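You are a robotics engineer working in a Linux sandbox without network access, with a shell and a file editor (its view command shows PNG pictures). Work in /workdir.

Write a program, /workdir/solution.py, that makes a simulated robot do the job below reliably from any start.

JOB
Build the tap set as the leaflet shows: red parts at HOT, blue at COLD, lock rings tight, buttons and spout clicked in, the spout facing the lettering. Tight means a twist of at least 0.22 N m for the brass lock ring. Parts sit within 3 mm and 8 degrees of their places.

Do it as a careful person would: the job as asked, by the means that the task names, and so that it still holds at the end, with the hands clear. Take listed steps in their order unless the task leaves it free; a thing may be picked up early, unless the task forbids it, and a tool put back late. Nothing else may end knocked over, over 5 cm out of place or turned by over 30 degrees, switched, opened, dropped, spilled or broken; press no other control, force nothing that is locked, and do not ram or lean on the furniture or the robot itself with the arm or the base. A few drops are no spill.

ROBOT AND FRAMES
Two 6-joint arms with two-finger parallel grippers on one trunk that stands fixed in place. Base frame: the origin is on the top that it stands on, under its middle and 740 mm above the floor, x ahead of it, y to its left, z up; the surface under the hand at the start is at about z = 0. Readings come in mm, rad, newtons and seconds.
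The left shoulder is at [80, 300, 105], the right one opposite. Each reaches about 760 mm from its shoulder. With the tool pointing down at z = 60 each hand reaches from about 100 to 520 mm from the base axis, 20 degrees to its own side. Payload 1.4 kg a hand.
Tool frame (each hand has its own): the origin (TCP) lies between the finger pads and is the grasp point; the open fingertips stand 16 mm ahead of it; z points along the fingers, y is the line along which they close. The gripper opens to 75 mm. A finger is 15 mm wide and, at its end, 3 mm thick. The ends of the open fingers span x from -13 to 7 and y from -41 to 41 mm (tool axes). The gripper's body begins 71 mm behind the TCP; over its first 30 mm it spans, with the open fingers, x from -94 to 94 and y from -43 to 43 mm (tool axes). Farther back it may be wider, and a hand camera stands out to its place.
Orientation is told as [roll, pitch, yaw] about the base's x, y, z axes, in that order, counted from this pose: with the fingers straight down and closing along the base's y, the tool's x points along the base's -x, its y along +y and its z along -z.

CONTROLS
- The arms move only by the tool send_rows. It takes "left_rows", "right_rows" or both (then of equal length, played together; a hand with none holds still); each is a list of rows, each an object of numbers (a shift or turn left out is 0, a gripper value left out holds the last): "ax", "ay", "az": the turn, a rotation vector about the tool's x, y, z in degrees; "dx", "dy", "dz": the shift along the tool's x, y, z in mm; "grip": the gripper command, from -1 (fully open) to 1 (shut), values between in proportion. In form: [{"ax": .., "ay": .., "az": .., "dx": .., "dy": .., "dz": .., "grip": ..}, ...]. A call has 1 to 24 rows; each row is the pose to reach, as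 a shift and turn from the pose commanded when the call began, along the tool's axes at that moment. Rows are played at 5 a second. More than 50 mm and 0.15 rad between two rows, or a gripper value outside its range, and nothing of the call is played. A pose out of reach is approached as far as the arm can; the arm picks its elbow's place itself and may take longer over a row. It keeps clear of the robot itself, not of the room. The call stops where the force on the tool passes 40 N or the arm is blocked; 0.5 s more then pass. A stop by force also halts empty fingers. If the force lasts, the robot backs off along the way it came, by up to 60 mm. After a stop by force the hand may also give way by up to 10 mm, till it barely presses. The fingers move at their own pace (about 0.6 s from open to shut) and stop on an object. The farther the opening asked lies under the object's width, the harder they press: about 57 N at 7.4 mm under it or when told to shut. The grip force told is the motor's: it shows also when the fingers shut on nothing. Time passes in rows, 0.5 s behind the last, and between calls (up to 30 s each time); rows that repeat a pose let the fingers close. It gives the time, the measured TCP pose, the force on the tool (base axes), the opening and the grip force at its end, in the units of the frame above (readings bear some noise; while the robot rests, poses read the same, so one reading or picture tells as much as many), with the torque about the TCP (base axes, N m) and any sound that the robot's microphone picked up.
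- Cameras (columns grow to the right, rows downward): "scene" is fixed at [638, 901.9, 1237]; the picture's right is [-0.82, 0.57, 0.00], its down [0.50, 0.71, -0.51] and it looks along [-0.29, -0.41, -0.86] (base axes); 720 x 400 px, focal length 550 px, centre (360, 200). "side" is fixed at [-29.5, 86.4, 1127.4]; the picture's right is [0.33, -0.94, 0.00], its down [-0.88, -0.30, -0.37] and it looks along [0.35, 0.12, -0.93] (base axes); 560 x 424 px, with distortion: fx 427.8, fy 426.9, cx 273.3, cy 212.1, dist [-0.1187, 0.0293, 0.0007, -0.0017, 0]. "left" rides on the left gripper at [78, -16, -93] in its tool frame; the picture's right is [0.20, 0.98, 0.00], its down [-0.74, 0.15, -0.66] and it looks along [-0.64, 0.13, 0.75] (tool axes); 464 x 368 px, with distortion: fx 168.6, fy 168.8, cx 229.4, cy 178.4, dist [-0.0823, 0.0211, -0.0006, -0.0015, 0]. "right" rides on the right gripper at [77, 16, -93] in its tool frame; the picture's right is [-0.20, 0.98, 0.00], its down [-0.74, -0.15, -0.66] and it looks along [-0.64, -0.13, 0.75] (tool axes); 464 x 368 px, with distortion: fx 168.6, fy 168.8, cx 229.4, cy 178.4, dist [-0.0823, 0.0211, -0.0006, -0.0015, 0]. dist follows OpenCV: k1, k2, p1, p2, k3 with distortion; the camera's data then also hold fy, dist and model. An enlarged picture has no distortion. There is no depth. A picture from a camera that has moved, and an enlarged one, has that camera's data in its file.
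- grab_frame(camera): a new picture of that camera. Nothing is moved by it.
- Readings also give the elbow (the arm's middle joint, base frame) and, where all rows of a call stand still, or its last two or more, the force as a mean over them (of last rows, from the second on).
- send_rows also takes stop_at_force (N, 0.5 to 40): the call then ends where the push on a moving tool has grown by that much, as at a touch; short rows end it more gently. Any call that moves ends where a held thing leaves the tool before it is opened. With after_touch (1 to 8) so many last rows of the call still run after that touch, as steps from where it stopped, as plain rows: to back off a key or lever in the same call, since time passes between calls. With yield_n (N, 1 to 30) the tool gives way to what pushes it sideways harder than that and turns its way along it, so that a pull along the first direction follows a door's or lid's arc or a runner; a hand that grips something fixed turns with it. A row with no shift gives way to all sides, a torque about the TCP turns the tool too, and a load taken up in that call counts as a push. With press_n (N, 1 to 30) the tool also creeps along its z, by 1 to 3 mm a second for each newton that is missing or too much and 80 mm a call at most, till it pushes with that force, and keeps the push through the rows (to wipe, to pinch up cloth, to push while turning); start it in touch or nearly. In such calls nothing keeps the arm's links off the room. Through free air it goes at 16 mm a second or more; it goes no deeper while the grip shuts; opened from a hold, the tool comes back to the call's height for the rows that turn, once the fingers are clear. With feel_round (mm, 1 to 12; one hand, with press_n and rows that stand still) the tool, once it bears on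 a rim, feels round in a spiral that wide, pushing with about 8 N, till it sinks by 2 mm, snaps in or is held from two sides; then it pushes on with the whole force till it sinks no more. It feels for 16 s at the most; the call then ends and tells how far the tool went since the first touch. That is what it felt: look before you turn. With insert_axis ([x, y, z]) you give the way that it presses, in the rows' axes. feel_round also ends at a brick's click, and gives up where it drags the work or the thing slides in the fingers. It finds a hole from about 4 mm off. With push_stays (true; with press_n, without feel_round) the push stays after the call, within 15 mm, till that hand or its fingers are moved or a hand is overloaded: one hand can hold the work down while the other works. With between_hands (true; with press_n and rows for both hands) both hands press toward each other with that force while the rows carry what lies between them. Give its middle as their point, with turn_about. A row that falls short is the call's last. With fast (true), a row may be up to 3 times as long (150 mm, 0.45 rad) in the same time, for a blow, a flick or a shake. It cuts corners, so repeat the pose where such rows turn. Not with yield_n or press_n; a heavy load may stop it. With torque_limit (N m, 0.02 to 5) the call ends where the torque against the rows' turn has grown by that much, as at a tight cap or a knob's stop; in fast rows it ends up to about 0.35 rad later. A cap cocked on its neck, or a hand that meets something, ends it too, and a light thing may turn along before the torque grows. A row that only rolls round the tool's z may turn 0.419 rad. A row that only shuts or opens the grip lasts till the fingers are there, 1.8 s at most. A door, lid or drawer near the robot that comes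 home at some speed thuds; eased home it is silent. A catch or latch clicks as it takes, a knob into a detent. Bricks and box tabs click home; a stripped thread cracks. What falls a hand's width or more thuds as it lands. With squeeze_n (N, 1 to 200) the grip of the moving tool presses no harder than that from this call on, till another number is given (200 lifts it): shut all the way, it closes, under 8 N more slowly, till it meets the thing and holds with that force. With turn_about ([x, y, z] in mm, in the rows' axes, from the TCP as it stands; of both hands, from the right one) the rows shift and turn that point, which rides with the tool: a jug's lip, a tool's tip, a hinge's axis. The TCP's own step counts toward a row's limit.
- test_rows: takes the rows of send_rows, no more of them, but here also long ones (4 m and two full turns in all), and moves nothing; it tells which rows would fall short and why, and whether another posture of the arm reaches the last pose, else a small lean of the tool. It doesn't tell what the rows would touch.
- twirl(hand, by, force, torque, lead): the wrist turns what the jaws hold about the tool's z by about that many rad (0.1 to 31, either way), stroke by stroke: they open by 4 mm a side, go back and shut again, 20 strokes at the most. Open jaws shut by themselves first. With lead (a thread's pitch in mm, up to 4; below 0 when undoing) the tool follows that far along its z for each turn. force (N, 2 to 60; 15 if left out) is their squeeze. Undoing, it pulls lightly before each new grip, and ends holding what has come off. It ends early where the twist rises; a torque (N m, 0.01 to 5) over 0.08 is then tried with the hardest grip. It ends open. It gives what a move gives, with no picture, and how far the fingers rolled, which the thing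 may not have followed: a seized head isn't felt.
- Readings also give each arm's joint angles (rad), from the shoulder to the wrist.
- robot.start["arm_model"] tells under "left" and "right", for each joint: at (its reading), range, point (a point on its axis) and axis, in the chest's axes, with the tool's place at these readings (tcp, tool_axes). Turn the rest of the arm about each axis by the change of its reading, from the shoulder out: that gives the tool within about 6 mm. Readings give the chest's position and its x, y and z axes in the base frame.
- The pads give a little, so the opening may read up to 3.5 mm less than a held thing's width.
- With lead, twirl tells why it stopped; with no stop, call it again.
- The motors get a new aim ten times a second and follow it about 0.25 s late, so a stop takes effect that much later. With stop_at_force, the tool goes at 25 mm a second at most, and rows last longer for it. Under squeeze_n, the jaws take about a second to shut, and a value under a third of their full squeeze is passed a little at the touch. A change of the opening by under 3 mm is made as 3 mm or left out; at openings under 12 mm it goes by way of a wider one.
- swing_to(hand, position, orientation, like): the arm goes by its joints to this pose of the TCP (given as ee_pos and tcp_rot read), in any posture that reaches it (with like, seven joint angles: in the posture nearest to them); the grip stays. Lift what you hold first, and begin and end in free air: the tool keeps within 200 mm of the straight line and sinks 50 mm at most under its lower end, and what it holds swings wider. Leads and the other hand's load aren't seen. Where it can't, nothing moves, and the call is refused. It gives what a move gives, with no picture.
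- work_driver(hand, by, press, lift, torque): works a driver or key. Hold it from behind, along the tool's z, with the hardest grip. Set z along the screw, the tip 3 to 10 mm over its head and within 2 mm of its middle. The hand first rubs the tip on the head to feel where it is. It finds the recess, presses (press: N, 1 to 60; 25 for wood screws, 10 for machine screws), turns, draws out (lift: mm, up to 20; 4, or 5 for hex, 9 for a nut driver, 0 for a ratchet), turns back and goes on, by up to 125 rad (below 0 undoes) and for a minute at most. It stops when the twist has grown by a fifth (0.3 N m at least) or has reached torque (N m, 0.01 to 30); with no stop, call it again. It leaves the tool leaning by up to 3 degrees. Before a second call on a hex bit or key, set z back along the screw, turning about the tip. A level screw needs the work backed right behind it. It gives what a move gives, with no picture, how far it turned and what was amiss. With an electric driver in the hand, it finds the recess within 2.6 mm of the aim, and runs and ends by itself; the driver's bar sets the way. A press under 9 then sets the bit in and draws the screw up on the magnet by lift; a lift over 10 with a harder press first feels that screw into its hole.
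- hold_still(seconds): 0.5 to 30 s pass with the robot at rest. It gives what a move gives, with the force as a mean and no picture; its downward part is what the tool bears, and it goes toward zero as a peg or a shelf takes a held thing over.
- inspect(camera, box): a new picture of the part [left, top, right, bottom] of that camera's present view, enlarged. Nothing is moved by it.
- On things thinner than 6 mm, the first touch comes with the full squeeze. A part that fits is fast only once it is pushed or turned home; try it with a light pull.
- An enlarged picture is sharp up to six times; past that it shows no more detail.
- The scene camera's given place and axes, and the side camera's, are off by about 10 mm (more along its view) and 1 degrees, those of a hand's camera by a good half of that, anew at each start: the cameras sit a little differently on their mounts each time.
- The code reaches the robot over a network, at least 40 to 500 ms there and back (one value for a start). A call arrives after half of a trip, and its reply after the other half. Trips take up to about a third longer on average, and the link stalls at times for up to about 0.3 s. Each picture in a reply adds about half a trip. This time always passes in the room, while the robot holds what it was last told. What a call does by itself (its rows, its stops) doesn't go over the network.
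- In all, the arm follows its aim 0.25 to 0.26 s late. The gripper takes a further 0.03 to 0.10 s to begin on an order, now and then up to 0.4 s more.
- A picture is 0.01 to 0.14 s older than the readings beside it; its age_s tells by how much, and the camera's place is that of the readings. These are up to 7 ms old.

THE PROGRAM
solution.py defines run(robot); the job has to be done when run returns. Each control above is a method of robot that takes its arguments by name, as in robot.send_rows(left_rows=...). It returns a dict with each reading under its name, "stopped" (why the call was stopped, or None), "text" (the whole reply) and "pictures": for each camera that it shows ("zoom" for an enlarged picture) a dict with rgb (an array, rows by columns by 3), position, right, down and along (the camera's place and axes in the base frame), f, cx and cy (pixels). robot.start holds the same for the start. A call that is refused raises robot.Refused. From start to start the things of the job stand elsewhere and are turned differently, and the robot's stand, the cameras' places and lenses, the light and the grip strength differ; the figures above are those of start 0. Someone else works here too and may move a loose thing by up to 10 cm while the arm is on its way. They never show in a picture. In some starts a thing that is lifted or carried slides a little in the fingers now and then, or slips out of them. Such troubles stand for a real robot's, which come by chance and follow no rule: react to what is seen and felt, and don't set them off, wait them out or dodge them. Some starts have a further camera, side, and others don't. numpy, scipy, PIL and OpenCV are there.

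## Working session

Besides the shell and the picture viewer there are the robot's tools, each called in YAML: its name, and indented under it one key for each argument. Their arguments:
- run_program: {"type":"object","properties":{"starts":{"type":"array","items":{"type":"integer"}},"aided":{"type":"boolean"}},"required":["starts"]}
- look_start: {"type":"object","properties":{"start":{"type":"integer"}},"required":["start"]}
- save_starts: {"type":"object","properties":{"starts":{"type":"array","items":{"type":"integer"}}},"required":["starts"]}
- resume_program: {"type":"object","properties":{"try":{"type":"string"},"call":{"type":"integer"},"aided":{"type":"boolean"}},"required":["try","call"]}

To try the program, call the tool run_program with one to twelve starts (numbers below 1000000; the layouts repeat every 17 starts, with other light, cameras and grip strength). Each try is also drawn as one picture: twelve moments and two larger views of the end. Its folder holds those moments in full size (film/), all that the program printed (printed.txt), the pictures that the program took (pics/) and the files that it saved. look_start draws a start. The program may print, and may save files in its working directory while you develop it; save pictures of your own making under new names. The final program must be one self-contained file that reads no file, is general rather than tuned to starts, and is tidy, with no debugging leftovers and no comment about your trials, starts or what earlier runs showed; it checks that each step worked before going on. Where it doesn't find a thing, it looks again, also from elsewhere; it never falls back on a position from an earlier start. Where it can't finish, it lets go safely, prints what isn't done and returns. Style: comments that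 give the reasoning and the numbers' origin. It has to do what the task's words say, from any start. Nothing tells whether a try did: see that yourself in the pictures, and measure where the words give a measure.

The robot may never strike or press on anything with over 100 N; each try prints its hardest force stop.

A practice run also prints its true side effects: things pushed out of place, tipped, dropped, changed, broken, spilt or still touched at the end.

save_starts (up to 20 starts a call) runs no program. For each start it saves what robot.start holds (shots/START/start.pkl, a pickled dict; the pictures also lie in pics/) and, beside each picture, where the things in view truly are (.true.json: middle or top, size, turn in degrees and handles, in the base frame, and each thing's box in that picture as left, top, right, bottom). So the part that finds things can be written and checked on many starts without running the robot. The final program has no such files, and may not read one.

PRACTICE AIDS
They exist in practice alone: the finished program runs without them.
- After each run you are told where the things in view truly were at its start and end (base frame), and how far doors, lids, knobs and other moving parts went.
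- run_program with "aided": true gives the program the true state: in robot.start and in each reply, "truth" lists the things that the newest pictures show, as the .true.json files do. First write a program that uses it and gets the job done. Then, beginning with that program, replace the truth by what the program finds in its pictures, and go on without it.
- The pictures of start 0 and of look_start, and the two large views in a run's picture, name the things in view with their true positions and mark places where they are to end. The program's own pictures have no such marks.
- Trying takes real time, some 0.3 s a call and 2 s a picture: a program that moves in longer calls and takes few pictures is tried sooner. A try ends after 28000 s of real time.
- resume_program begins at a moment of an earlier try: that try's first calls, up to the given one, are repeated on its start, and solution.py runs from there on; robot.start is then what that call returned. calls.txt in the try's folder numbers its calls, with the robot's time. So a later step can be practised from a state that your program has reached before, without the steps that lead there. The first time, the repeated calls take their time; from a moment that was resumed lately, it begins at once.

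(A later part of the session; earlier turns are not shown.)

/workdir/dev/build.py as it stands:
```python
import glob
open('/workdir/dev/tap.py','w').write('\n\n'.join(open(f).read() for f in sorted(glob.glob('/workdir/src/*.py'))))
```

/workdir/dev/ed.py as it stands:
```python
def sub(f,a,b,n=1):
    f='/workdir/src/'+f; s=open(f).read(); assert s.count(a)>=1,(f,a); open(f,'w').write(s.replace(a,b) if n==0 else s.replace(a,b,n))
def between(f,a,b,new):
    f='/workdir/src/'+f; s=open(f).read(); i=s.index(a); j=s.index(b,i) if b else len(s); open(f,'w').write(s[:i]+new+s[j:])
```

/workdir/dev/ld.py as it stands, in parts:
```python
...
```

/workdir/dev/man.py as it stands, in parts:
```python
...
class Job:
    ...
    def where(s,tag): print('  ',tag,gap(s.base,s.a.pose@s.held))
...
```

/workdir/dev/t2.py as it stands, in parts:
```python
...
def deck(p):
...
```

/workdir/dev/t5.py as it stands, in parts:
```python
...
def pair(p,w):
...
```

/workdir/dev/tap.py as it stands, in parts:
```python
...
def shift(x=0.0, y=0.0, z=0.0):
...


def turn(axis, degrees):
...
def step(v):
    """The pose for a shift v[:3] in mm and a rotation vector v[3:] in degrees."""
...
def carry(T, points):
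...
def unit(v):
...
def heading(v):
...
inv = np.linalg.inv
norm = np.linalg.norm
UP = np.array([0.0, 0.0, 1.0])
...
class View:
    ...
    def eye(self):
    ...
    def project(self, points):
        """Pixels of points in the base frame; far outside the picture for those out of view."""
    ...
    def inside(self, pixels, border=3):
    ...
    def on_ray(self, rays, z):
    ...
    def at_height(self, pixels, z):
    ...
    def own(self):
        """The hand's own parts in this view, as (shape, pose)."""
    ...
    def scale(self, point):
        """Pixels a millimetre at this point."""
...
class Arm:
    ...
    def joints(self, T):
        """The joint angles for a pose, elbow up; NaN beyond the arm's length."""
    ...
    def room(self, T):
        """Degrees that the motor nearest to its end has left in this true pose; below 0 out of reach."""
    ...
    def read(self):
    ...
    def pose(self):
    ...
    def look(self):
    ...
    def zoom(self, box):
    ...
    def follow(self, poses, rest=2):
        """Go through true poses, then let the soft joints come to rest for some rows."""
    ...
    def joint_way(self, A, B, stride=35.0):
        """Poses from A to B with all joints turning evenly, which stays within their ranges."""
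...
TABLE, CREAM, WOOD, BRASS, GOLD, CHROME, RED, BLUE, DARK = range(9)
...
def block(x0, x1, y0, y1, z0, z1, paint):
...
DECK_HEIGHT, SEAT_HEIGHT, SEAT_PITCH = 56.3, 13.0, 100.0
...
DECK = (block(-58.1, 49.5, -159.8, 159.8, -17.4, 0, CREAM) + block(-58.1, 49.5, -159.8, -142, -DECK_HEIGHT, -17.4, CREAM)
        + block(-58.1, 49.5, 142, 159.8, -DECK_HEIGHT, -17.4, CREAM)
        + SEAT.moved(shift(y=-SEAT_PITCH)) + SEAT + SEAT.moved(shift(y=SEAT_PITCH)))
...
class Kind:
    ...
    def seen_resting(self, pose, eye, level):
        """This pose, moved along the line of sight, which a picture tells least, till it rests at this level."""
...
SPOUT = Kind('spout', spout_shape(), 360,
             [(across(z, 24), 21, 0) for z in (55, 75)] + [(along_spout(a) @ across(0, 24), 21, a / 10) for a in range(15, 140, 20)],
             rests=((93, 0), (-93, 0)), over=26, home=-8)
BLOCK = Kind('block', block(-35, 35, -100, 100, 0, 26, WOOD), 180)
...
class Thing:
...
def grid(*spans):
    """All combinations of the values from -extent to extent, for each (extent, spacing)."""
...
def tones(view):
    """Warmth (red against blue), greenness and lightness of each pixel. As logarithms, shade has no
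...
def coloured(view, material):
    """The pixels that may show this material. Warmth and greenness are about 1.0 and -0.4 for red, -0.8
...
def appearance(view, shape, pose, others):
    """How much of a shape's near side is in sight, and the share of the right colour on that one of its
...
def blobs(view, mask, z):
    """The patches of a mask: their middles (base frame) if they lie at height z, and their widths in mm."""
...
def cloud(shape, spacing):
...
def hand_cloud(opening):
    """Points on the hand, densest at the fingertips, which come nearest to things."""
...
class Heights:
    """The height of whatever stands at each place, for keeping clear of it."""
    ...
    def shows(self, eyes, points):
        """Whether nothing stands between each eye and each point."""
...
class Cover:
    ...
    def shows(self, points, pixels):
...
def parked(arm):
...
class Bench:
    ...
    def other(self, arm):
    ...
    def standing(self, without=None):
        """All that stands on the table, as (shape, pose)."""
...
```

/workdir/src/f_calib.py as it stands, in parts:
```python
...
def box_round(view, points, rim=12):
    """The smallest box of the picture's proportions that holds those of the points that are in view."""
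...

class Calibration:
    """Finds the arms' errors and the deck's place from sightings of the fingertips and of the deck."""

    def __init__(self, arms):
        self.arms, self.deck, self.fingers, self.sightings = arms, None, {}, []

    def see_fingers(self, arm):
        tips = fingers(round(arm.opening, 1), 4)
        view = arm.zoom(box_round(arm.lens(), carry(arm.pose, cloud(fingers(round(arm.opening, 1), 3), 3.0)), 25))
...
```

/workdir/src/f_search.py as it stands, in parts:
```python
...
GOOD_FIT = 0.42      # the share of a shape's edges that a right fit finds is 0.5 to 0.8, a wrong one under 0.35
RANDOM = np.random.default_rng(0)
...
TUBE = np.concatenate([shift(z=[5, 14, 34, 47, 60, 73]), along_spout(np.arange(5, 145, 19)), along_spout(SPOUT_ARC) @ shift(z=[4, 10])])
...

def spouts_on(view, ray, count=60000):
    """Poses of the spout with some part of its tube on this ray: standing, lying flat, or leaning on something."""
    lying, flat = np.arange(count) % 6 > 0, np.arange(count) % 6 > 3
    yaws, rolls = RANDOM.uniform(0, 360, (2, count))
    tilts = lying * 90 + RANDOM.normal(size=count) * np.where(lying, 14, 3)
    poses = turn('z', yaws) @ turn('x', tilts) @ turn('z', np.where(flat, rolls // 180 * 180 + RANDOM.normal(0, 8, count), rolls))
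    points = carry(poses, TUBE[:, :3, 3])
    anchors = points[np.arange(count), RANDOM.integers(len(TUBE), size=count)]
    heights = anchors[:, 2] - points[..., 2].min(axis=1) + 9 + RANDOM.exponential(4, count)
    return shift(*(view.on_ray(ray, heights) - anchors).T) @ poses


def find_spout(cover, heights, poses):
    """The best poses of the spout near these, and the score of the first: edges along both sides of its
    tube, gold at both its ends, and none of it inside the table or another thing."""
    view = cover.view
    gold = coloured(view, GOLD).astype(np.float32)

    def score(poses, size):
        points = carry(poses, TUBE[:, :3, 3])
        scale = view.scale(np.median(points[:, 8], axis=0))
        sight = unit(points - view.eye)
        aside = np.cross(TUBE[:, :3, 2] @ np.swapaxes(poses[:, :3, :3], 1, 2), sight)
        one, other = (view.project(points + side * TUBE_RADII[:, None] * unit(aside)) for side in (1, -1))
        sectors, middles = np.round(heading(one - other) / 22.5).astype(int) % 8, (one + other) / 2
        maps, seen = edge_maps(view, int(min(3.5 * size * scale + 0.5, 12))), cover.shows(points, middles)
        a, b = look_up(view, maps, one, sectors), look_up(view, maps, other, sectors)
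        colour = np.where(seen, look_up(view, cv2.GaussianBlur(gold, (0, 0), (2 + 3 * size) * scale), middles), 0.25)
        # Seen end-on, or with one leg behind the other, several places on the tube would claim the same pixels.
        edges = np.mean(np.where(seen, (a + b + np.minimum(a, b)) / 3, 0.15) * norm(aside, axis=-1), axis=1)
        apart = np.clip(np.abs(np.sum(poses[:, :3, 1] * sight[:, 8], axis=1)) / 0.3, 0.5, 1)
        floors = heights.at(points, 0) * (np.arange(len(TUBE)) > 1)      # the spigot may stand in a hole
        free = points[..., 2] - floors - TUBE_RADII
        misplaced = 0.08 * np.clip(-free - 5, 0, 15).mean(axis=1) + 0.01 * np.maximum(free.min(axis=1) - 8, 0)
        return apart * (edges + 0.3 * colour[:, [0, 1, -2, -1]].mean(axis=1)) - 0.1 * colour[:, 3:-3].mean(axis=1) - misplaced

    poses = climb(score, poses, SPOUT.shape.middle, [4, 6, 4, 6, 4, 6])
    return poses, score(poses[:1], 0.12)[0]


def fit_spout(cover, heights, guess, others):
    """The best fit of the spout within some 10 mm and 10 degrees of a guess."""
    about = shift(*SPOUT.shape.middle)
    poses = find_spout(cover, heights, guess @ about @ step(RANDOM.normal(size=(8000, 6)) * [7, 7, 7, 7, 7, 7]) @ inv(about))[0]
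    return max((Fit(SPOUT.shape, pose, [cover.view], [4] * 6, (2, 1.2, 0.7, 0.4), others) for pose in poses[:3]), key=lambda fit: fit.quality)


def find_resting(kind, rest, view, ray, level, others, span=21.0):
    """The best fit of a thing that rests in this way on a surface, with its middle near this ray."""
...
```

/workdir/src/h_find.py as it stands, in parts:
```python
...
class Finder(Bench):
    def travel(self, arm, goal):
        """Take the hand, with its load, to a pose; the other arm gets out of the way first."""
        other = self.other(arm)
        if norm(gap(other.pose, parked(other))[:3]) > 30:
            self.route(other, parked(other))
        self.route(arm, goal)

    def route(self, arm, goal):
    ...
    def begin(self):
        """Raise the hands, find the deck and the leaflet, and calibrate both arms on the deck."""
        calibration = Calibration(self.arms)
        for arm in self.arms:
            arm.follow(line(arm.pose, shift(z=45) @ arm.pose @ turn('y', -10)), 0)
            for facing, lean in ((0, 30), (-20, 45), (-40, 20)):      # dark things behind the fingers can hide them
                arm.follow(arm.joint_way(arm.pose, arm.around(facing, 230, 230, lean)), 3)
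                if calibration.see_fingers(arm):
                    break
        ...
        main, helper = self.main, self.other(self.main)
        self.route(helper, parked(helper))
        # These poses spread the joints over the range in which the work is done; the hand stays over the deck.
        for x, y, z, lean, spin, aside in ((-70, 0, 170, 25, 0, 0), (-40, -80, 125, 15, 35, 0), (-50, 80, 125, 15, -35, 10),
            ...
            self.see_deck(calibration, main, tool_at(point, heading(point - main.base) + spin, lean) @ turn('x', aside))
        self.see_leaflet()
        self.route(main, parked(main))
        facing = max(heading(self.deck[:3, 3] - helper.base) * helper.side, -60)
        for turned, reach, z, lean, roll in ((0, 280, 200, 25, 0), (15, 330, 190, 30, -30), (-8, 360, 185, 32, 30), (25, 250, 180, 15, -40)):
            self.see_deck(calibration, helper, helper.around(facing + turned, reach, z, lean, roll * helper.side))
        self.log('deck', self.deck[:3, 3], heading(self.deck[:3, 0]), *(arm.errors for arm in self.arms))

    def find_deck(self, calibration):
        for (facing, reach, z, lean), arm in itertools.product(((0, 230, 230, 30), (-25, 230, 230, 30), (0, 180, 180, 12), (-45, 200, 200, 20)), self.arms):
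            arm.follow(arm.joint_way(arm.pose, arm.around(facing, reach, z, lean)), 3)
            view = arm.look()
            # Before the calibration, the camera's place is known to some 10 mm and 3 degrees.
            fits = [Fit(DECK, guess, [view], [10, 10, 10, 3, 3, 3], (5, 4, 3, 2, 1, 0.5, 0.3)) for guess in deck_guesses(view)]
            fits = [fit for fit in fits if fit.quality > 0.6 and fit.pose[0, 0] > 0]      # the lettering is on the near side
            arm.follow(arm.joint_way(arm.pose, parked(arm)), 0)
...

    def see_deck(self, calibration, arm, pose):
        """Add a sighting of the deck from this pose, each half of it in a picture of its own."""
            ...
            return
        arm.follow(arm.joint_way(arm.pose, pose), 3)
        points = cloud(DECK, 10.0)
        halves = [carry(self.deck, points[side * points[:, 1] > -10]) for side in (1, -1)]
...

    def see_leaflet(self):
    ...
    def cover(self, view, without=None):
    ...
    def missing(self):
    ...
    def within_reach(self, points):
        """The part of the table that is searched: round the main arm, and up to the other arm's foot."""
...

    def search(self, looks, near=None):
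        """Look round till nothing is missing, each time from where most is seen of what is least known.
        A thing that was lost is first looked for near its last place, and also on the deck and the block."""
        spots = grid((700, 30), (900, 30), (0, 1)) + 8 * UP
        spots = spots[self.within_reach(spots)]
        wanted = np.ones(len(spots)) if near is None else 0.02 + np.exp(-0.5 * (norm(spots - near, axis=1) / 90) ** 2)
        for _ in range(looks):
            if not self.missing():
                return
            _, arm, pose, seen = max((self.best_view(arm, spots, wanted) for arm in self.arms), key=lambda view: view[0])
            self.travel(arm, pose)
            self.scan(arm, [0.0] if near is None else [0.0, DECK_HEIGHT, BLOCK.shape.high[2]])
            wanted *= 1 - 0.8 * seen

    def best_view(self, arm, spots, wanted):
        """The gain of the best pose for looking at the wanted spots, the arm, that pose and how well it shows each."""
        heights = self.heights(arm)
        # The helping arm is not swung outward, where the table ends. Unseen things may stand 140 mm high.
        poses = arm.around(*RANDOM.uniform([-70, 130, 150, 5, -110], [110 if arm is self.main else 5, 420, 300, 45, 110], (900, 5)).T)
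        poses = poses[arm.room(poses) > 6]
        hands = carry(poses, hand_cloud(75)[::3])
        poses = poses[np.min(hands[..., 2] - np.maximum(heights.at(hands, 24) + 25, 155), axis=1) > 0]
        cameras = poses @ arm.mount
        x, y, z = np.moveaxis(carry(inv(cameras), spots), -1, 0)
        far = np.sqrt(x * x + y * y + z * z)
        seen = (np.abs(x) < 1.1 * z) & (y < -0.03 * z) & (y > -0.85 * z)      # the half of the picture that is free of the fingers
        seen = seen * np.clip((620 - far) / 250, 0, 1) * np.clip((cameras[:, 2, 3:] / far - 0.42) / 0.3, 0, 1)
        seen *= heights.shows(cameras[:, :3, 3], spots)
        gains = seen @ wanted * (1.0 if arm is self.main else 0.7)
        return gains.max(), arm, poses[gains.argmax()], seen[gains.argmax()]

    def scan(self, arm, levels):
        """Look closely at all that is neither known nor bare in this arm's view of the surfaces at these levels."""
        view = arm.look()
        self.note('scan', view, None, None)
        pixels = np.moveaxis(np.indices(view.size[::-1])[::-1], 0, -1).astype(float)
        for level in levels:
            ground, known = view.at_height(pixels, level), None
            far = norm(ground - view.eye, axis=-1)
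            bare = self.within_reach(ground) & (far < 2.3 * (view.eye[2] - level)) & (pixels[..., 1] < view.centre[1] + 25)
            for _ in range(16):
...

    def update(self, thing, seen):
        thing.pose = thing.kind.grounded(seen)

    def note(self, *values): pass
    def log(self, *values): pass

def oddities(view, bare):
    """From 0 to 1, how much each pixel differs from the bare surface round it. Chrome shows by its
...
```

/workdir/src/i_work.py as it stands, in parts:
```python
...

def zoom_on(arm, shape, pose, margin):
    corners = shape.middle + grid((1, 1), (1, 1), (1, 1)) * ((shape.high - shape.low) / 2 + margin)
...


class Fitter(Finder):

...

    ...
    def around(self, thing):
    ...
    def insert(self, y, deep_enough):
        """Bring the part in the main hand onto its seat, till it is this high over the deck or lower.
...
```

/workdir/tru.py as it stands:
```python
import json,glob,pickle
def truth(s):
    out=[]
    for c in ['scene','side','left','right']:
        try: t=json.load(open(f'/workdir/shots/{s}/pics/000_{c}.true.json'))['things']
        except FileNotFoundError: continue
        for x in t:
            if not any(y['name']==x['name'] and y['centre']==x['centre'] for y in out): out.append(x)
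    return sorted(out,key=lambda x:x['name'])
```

View /workdir/view/a.png

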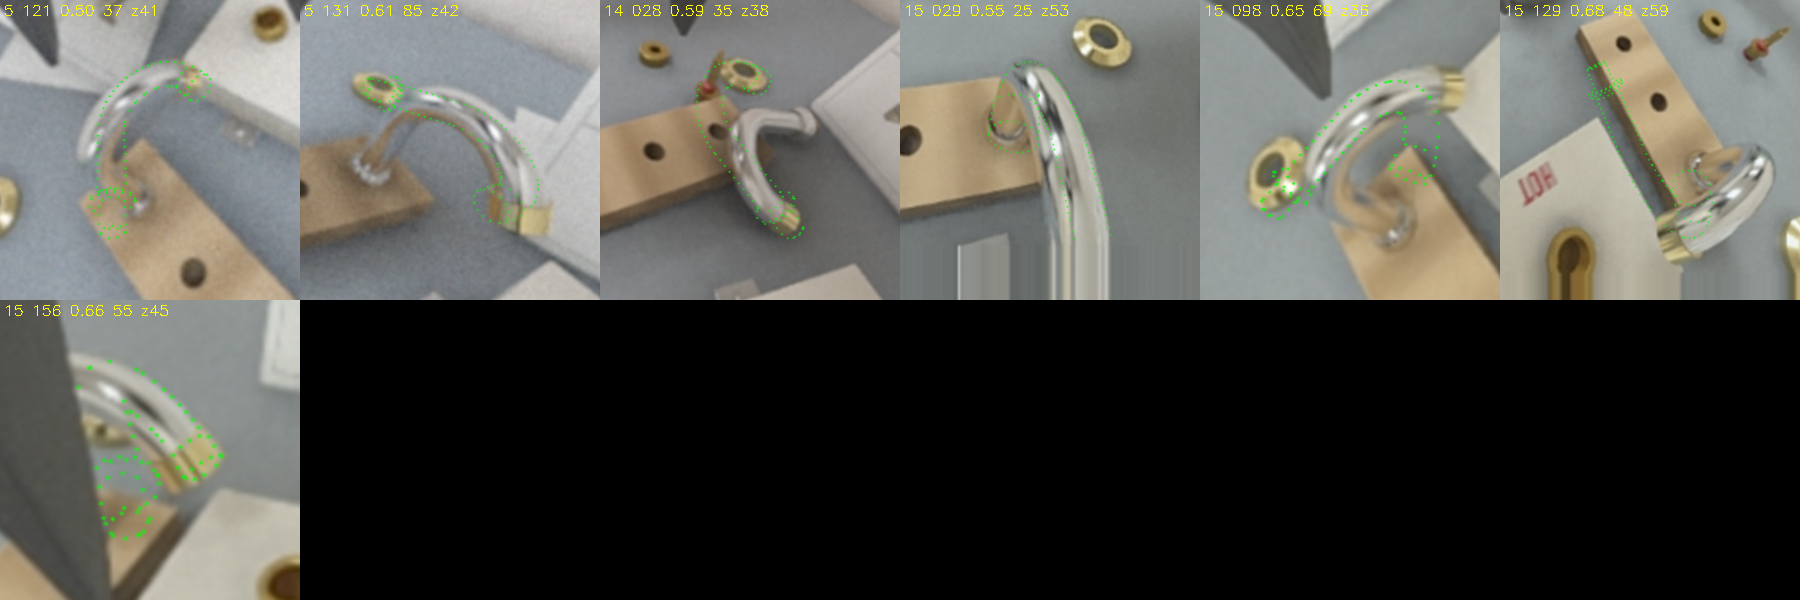

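```bash
cd /workdir && python3 - <<'E'
import sys; sys.path.insert(0,'dev')
from ed import *
between('f_search.py','def spouts_on','def find_spout','''def spouts_on(view, ray, count=50000):
    """Poses of the spout with some part of its tube on this ray, lying flat or leaning on something."""
    yaws, rolls = RANDOM.uniform(0, 360, (2, count))
    rolls = np.where(np.arange(count) % 3, rolls, rolls // 180 * 180 + RANDOM.normal(0, 8, count))
    poses = turn('z', yaws) @ turn('x', RANDOM.normal(90, 14, count)) @ turn('z', rolls)
    points = carry(poses, TUBE[:, :3, 3])
    anchors = points[np.arange(count), RANDOM.integers(len(TUBE), size=count)]
    heights = anchors[:, 2] - points[..., 2].min(axis=1) + 9 + RANDOM.exponential(4, count)
    return shift(*(view.on_ray(ray, heights) - anchors).T) @ poses


def spouts_in(holder, count=3000):
    """Poses of the spout standing in one of the block's three holes."""
    holes = shift(y=RANDOM.choice([-68, 0, 68], count), z=5) @ turn('z', RANDOM.uniform(0, 360, count))
    return holder @ holes @ step(RANDOM.normal(size=(count, 6)) * [3, 3, 1, 2, 2, 0])


''')
sub('f_search.py','def find_spout(cover, heights, poses):','def find_spout(cover, heights, poses, spread=1.0):')
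sub('f_search.py','SPOUT.shape.middle, [4, 6, 4, 6, 4, 6])','SPOUT.shape.middle, spread * np.array([4, 6, 4, 6, 4, 6]))')
sub('f_search.py',"[7, 7, 7, 7, 7, 7]) @ inv(about))[0]","5) @ inv(about), 0.6)[0]")
sub('f_search.py',"def fit_spout(","def refit_spout(")
between('h_find.py',"        self.see_leaflet()","    def find_deck",'''        self.see_leaflet()
        for arm in (main, helper):
            for _ in range(5):
                self.see_deck(calibration, arm, self.new_posture(calibration, arm))
        self.log('deck', self.deck[:3, 3], heading(self.deck[:3, 0]), *(arm.errors for arm in self.arms))

    def new_posture(self, calibration, arm):
        """A pose that shows the deck well, with the joints as unlike those of the earlier sightings as may be."""
        poses, seen = self.lookouts(arm, carry(self.deck, grid((45, 45), (130, 65), (0, 1)) + 3 * UP))
        earlier = arm.joints(np.array([arm.first] + [read for owner, read, *_ in calibration.sightings if owner is arm]))
        novelty = norm((arm.joints(poses)[:, None] - earlier) * [1.5, 1, 1, 1, 1, 0.4], axis=-1).min(axis=1)
        return poses[np.argmax(novelty * np.minimum(seen.mean(axis=1), 0.6) ** 2)]

''')
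sub('h_find.py','''        arm.follow(arm.joint_way(arm.pose, pose), 3)
        points = cloud(DECK''','''        self.travel(arm, pose)
        points = cloud(DECK''')
sub('h_find.py',"        self.route(helper, parked(helper))\n","")
between('h_find.py',"    def search(self","    def update(self",'''    def search(self, looks, near=None):
        """Look round till nothing is missing, each time from where most is seen of what is least known.
        A thing that was lost is first looked for near its last place, and also on the deck and the block."""
        spots = grid((700, 30), (900, 30), (0, 1))
        spots = spots[self.within_reach(spots)]
        spots = np.vstack([spots + 8 * UP, spots + 120 * UP])
        wanted = (spots[:, 2] < 50) * (1.0 if near is None else 0.02 + closeness(spots, near, 90))
        for _ in range(looks):
            if not self.missing():
                return
            choices = [(arm, *self.lookouts(arm, spots)) for arm in self.arms]
            gains = [seen @ wanted * (1.0 if arm is self.main else 0.7) for arm, _, seen in choices]
            k = int(gains[1].max() > gains[0].max())
            arm, poses, seen = choices[k]
            self.travel(arm, poses[gains[k].argmax()])
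            wanted *= 1 - 0.8 * seen[gains[k].argmax()]
            for place in self.scan(arm, [0.0] if near is None else [0.0, DECK_HEIGHT, BLOCK.shape.high[2]]):
                wanted += 0.3 * closeness(spots, place, 45)

    def lookouts(self, arm, spots):
        """Many safe poses for looking, and for each how well it shows each spot, from 0 to 1."""
        heights = self.heights(arm)
        # The helping arm is not swung outward, where the table ends. Unseen things may stand 140 mm high.
        poses = arm.around(*RANDOM.uniform([-70, 130, 150, 5, -110], [110 if arm is self.main else 5, 420, 300, 45, 110], (1000, 5)).T)
        poses = poses[arm.room(poses) > 6]
        hands = carry(poses, hand_cloud(75)[::3])
        poses = poses[np.min(hands[..., 2] - np.maximum(heights.at(hands, 24) + 25, 155), axis=1) > 0]
        cameras = poses @ arm.mount
        x, y, z = np.moveaxis(carry(inv(cameras), spots), -1, 0)
        far = np.sqrt(x * x + y * y + z * z)
        seen = (np.abs(x) < 1.1 * z) & (y < -0.03 * z) & (y > -0.85 * z)      # the half of the picture that is free of the fingers
        seen = seen * np.clip((620 - far) / 250, 0, 1) * np.clip((cameras[:, 2, 3:] / far - 0.42) / 0.3, 0, 1)
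        return poses, seen * heights.shows(cameras[:, :3, 3], spots)

    def scan(self, arm, levels):
        """Look closely at all that is neither known nor bare in this arm's view of the surfaces at these
        levels. Returns the places of coloured patches that remain unexplained."""
        view, riddles = arm.look(), []
        self.note('scan', view, None, None)
        if BLOCK in self.missing():
            self.see_block(arm, view)
        for holder in [thing for thing in self.things if thing.kind is BLOCK]:
            self.see_spout(arm, view, spouts_in(holder.pose), 0.4)
        for level in levels:
            ground, bare = self.bare(view, level)
            odd = oddities(view, bare) * bare if bare.sum() > 100 else np.zeros(1)
            for _ in range(20):
                strength = cv2.GaussianBlur(odd, (0, 0), 3.0)
                if strength.max() < 0.2 or not self.missing():
                    break
                at = np.unravel_index(strength.argmax(), strength.shape)
                if self.identify(arm, view, unit(ground[at] - view.eye), level):
                    odd *= self.bare(view, level)[1]
                elif np.abs(tones(view)[at][0]) > 0.3:
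                    riddles.append(ground[at])
                odd *= norm(ground - ground[at], axis=-1) > 28
        return riddles

    def bare(self, view, level):
        """Each pixel's place at this level, and whether nothing but a surface there is expected in it."""
        pixels = np.moveaxis(np.indices(view.size[::-1])[::-1], 0, -1).astype(float)
        ground = view.at_height(pixels, level)
        steep = (norm(ground - view.eye, axis=-1) < 2.3 * (view.eye[2] - level)) & (pixels[..., 1] < view.centre[1] + 25)
        flat = np.abs(Heights(self.standing()).at(ground, 2) - level) < 3
        return ground, steep & flat & self.within_reach(ground) & self.cover(view).shows(ground, pixels)

    def see_block(self, arm, wide):
        places, widths = blobs(wide, coloured(wide, WOOD) & self.bare(wide, 0.0)[1], 20.0)
        if len(widths) and widths.max() > 70:
            place = places[widths.argmax()]
            view = arm.zoom(box_round(wide, place + grid((115, 115), (115, 115), (0, 1)), 0))
            self.accept(view, [(BLOCK, find_resting(BLOCK, BLOCK.rests[0], view, unit(place - view.eye), 0.0, self.near(place), 42.0))], 0.0)

    def see_spout(self, arm, wide, poses, spread=1.0):
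        if SPOUT not in self.missing():
            return False
        heights = Heights(self.standing())
        poses, score = find_spout(self.cover(wide), heights, poses, spread)
        self.log('spout score', score)
        if score < 0.4 or not wide.inside(wide.project(carry(poses[0], SPOUT.shape.middle))):
            return False
        view = zoom_on(arm, SPOUT.shape, poses[0], 15)
        return self.accept(view, [(SPOUT, refit_spout(self.cover(view), heights, poses[0], self.near(poses[0, :3, 3])))], None)

    def near(self, place, without=None):
        return [(shape, pose) for shape, pose in self.standing(without) if norm(carry(pose, shape.middle) - place) < shape.radius + 150]

    def identify(self, arm, wide, ray, level):
        """Find out which of the missing things lies on this ray, if any."""
        place = wide.on_ray(ray, level + 15)
        view, others = arm.zoom(box_round(wide, place + grid((45, 45), (45, 45), (30, 30)), 0)), self.near(place)
        self.note('seed', view, (ray, level, [k.name for k in self.missing()]), None)
        close = np.zeros(view.size[::-1], np.uint8)
        cv2.circle(close, view.project(place).astype(int), int(42 * view.scale(place)), 1, -1)
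        shown = {m for m in (RED, BLUE, BRASS, GOLD, CHROME) if np.sum(coloured(view, m) * close) > 15 * view.scale(place) ** 2}
        kinds = [kind for kind in self.missing() if kind is not SPOUT and shown >= set(kind.shape.materials)]
        return (self.accept(view, [(kind, find_resting(kind, kind.rests[0], view, ray, level, others)) for kind in kinds], level)
                or self.see_spout(arm, wide, spouts_on(wide, ray))
                or self.accept(view, [(kind, find_resting(kind, rest, view, ray, level, others)) for kind in kinds for rest in kind.rests[1:]], level))

    def accept(self, view, fits, level):
        """Add the best of these (kind, fit) to the known things, if most of it is in sight and both its edges
        and its colours are right. The large things have to fit better, as more chance edges lie about them."""
        for kind, fit in sorted(fits, key=lambda pair: -pair[1].quality):
            share, colours = appearance(view, kind.shape, fit.pose, self.near(fit.pose[:3, 3]) + view.own())
            self.note('try', Thing(kind, fit.pose), view, fit, colours, share)
            if fit.quality > GOOD_FIT + 0.13 * (kind in (SPOUT, BLOCK)) and colours > 0.35 and share > 0.7:
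                self.things.append(Thing(kind, fit.pose if level is None else kind.seen_resting(fit.pose, view.eye, level)))
                self.log('FOUND', kind.name, self.things[-1].middle)
                return True
        return False

''')
sub('h_find.py','def oddities','''def closeness(spots, place, reach):
    return np.exp(-0.5 * (norm(spots[:, :2] - place[:2], axis=1) / reach) ** 2)


def oddities''')
s=open('src/i_work.py').read(); i=s.index('def zoom_on'); j=s.index('class Fitter'); z=s[i:j]; open('src/i_work.py','w').write(s[:i]+s[j:])
sub('f_calib.py','class Calibration',z+'class Calibration')
sub('h_find.py','''        other = self.other(arm)
        if norm(''','''        other = self.other(arm)
        if norm(''')
E
python3 dev/build.py
```

```text
(no output)
```

run_program:
  starts: [2,3,5,15]

```text
start 2: the program ran to its end; ended at 241 s after 150 calls; force stops 0; side effects: none; picture: runs/025_start2/film.png
truly, at the start (base frame, mm): red valve middle [414.0, -231.0, 38.0], turned 102.0 degrees; silver bell cover middle [412.0, -366.0, 19.0], turned 167.0 degrees; gold cross handle middle [357.0, -628.0, 11.0], turned -65.0 degrees; blue valve middle [547.0, -23.0, 38.0], turned 53.0 degrees; silver bell cover middle [209.0, -473.0, 19.0], turned -22.0 degrees; gold cross handle middle [325.0, -510.0, 11.0], turned 129.0 degrees; gold spout collar middle [439.0, 106.0, 7.0], turned 33.0 degrees; brass lock ring middle [158.0, 73.0, 8.0], turned 178.0 degrees; red button middle [121.0, -145.0, 6.0], turned -156.0 degrees; brass lock ring middle [329.0, 184.0, 8.0], turned -18.0 degrees; blue button middle [182.0, -374.0, 6.0], turned 32.0 degrees; silver spout middle [348.0, -60.0, 25.0], turned -60.0 degrees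; valve block middle [252.0, -11.0, 13.0], turned -86.0 degrees; tap set leaflet middle [591.0, -320.0, 133.0], turned -91.0 degrees
truly, at the end (base frame, mm): red valve middle [414.0, -231.0, 38.0], turned 102.0 degrees; silver bell cover middle [412.0, -366.0, 19.0], turned 167.0 degrees; gold cross handle middle [357.0, -628.0, 11.0], turned -65.0 degrees; blue valve middle [547.0, -23.0, 38.0], turned 53.0 degrees; silver bell cover middle [209.0, -473.0, 19.0], turned -22.0 degrees; gold cross handle middle [325.0, -510.0, 11.0], turned 129.0 degrees; gold spout collar middle [439.0, 106.0, 7.0], turned 33.0 degrees; brass lock ring middle [158.0, 73.0, 8.0], turned 178.0 degrees; red button middle [121.0, -145.0, 6.0], turned -156.0 degrees; brass lock ring middle [329.0, 184.0, 8.0], turned -18.0 degrees; blue button middle [182.0, -374.0, 6.0], turned 32.0 degrees; silver spout middle [348.0, -60.0, 25.0], turned -60.0 degrees; valve block middle [252.0, -11.0, 13.0], turned -86.0 degrees; tap set leaflet middle [591.0, -320.0, 133.0], turned -91.0 degrees

start 3: the program ran to its end; ended at 164 s after 107 calls; force stops 0; side effects: none; picture: runs/025_start3/film.png
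truly, at the start (base frame, mm): red valve middle [406.0, 212.0, 38.0], turned 127.0 degrees; silver bell cover middle [292.0, 0.0, 19.0], turned -34.0 degrees; gold cross handle middle [409.0, -98.0, 11.0], turned -110.0 degrees; blue valve middle [148.0, 221.0, 38.0], turned 67.0 degrees; silver bell cover middle [422.0, 98.0, 19.0], turned 153.0 degrees; gold cross handle middle [232.0, -191.0, 11.0], turned -39.0 degrees; gold spout collar middle [118.0, 492.0, 7.0], turned 169.0 degrees; brass lock ring middle [230.0, 620.0, 8.0], turned -41.0 degrees; red button middle [209.0, 435.0, 6.0], turned 31.0 degrees; brass lock ring middle [361.0, 636.0, 8.0], turned -96.0 degrees; blue button middle [183.0, 266.0, 6.0], turned 34.0 degrees; silver spout middle [362.0, 413.0, 44.0], turned 69.0 degrees; tap set leaflet middle [627.0, 214.0, 133.0], turned -102.0 degrees; valve block middle [344.0, 508.0, 13.0], turned -89.0 degrees
truly, at the end (base frame, mm): red valve middle [406.0, 212.0, 38.0], turned 127.0 degrees; silver bell cover middle [292.0, 0.0, 19.0], turned -34.0 degrees; gold cross handle middle [409.0, -98.0, 11.0], turned -110.0 degrees; blue valve middle [148.0, 221.0, 38.0], turned 67.0 degrees; silver bell cover middle [422.0, 98.0, 19.0], turned 153.0 degrees; gold cross handle middle [232.0, -191.0, 11.0], turned -39.0 degrees; gold spout collar middle [118.0, 492.0, 7.0], turned 169.0 degrees; brass lock ring middle [230.0, 620.0, 8.0], turned -41.0 degrees; red button middle [209.0, 435.0, 6.0], turned 31.0 degrees; brass lock ring middle [361.0, 636.0, 8.0], turned -96.0 degrees; blue button middle [183.0, 266.0, 6.0], turned 34.0 degrees; silver spout middle [362.0, 413.0, 44.0], turned 69.0 degrees; tap set leaflet middle [627.0, 214.0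, 133.0], turned -102.0 degrees

start 5: the program ran to its end; ended at 150 s after 100 calls; force stops 0; side effects: none; picture: runs/025_start5/film.png
truly, at the start (base frame, mm): red valve middle [218.0, -254.0, 38.0], turned 57.0 degrees; silver bell cover middle [461.0, -582.0, 19.0], turned -175.0 degrees; gold cross handle middle [427.0, -686.0, 11.0], turned 18.0 degrees; blue valve middle [272.0, -299.0, 38.0], turned 105.0 degrees; silver bell cover middle [295.0, -681.0, 19.0], turned 1.0 degrees; gold cross handle middle [119.0, -426.0, 11.0], turned 139.0 degrees; gold spout collar middle [491.0, 47.0, 7.0], turned 152.0 degrees; brass lock ring middle [121.0, 89.0, 8.0], turned 89.0 degrees; red button middle [209.0, -193.0, 6.0], turned -142.0 degrees; brass lock ring middle [292.0, 103.0, 8.0], turned -18.0 degrees; blue button middle [266.0, -226.0, 6.0], turned -48.0 degrees; silver spout middle [361.0, -78.0, 72.0], turned -10.0 degrees; tap set leaflet middle [609.0, -268.0, 133.0], turned -69.0 degrees; valve block middle [304.0, -27.0, 13.0], turned -100.0 degrees
truly, at the end (base frame, mm): red valve middle [218.0, -254.0, 38.0], turned 57.0 degrees; silver bell cover middle [461.0, -582.0, 19.0], turned -175.0 degrees; gold cross handle middle [427.0, -686.0, 11.0], turned 18.0 degrees; blue valve middle [272.0, -299.0, 38.0], turned 105.0 degrees; silver bell cover middle [295.0, -681.0, 19.0], turned 1.0 degrees; gold cross handle middle [119.0, -426.0, 11.0], turned 139.0 degrees; gold spout collar middle [491.0, 47.0, 7.0], turned 152.0 degrees; brass lock ring middle [121.0, 89.0, 8.0], turned 89.0 degrees; red button middle [209.0, -193.0, 6.0], turned -142.0 degrees; brass lock ring middle [292.0, 103.0, 8.0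], turned -18.0 degrees; blue button middle [266.0, -226.0, 6.0], turned -48.0 degrees; silver spout middle [361.0, -78.0, 72.0], turned -10.0 degrees; tap set leaflet middle [609.0, -268.0, 133.0], turned -69.0 degrees; valve block middle [304.0, -27.0, 13.0], turned -100.0 degrees

start 15: the program ran to its end; ended at 200 s after 132 calls; force stops 0; side effects: none; picture: runs/025_start15/film.png
truly, at the start (base frame, mm): red valve middle [218.0, 205.0, 38.0], turned 20.0 degrees; silver bell cover middle [217.0, -433.0, 19.0], turned 169.0 degrees; gold cross handle middle [87.0, -626.0, 11.0], turned -61.0 degrees; blue valve middle [9.0, -122.0, 38.0], turned 21.0 degrees; silver bell cover middle [244.0, -559.0, 19.0], turned 166.0 degrees; gold cross handle middle [322.0, -260.0, 11.0], turned -133.0 degrees; gold spout collar middle [378.0, 91.0, 7.0], turned 115.0 degrees; brass lock ring middle [-19.0, 207.0, 8.0], turned 46.0 degrees; red button middle [122.0, -127.0, 6.0], turned 16.0 degrees; brass lock ring middle [162.0, 180.0, 8.0], turned 62.0 degrees; blue button middle [159.0, -238.0, 6.0], turned 140.0 degrees; silver spout middle [262.0, -9.0, 72.0], turned -2.0 degrees; tap set leaflet middle [518.0, -198.0, 133.0], turned -95.0 degrees; valve block middle [199.0, 33.0, 13.0], turned -92.0 degrees
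truly, at the end (base frame, mm): red valve middle [218.0, 205.0, 38.0], turned 20.0 degrees; silver bell cover middle [217.0, -433.0, 19.0], turned 169.0 degrees; gold cross handle middle [87.0, -626.0, 11.0], turned -61.0 degrees; blue valve middle [9.0, -122.0, 38.0], turned 21.0 degrees; silver bell cover middle [244.0, -559.0, 19.0], turned 166.0 degrees; gold cross handle middle [322.0, -260.0, 11.0], turned -133.0 degrees; gold spout collar middle [378.0, 91.0, 7.0], turned 115.0 degrees; brass lock ring middle [-19.0, 207.0, 8.0], turned 46.0 degrees; red button middle [122.0, -127.0, 6.0], turned 16.0 degrees; brass lock ring middle [162.0, 180.0, 8.0], turned 62.0 degrees; blue button middle [159.0, -238.0, 6.0], turned 140.0 degrees; silver spout middle [262.0, -9.0, 72.0], turned -2.0 degrees; tap set leaflet middle [518.0, -198.0, 133.0], turned -95.0 degrees; valve block middle [199.0, 33.0, 13.0], turned -92.0 degrees
```

```bash
cd /workdir && python3 dev/cmp.py 025; grep -h " deck \[" runs/025*/log.txt | cut -c1-50; grep -h END runs/025*/log.txt
```

```text
2 scans 14 seeds 42 blue button [3. 5. 0.]; lock ring [2. 4. 1.]; red valve [-0.  4.  0.]; bell cover [-201. -102.    2.]; bell cover [2. 5. 2.]; spout [ 4.  3. -1.]; leaflet [ 2.  6. -1.] | q ('spout', '0.67', '0.93') | wrong ('bell', '0.62', '1.00') ('bell', '0.69', '1.00')
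3 scans 5 seeds 22 spout [ 2. -3. -5.]; leaflet [-6. -0. -0.] | q ('spout', '0.57', '0.85') | wrong ('blue', '0.67', '0.78') ('red', '0.69', '0.89')
5 scans 3 seeds 18 cross handle [-2.  4.  0.]; spout [  3.   7. -11.]; leaflet [ 3. -4. -1.] | q ('spout', '0.62', '0.74') ('red', '0.62', '0.64') ('blue', '0.62', '0.38') | wrong ('red', '0.75', '1.00') ('blue', '0.75', '0.99')
15 scans 6 seeds 27 lock ring [-3.  4.  0.]; spout [ 9. 17. -9.]; leaflet [-1.  4. -1.] | q ('spout', '0.59', '0.81') ('blue', '0.73', '0.63') | wrong ('lock', '0.36', '0.26') ('cross', '0.64', '1.00') ('lock', '0.41', '0.97') ('blue', '0.75', '0.99')
 124 deck [ 240.83 -199.43   56.3 ] 0.00 [ 1.08 -2
 109 deck [ 340.81 -297.13   56.3 ] -0.20 [ 3.39  
 107 deck [338.73 249.46  56.3 ] 0.05 [ 3.01  0.37
 112 deck [ 339.48 -298.69   56.3 ] -0.11 [-1.31  
 199 END [] 36.76
 240 END ['bell cover'] 36.77
 164 END [] 35.46
 148 END [] 26.15
```

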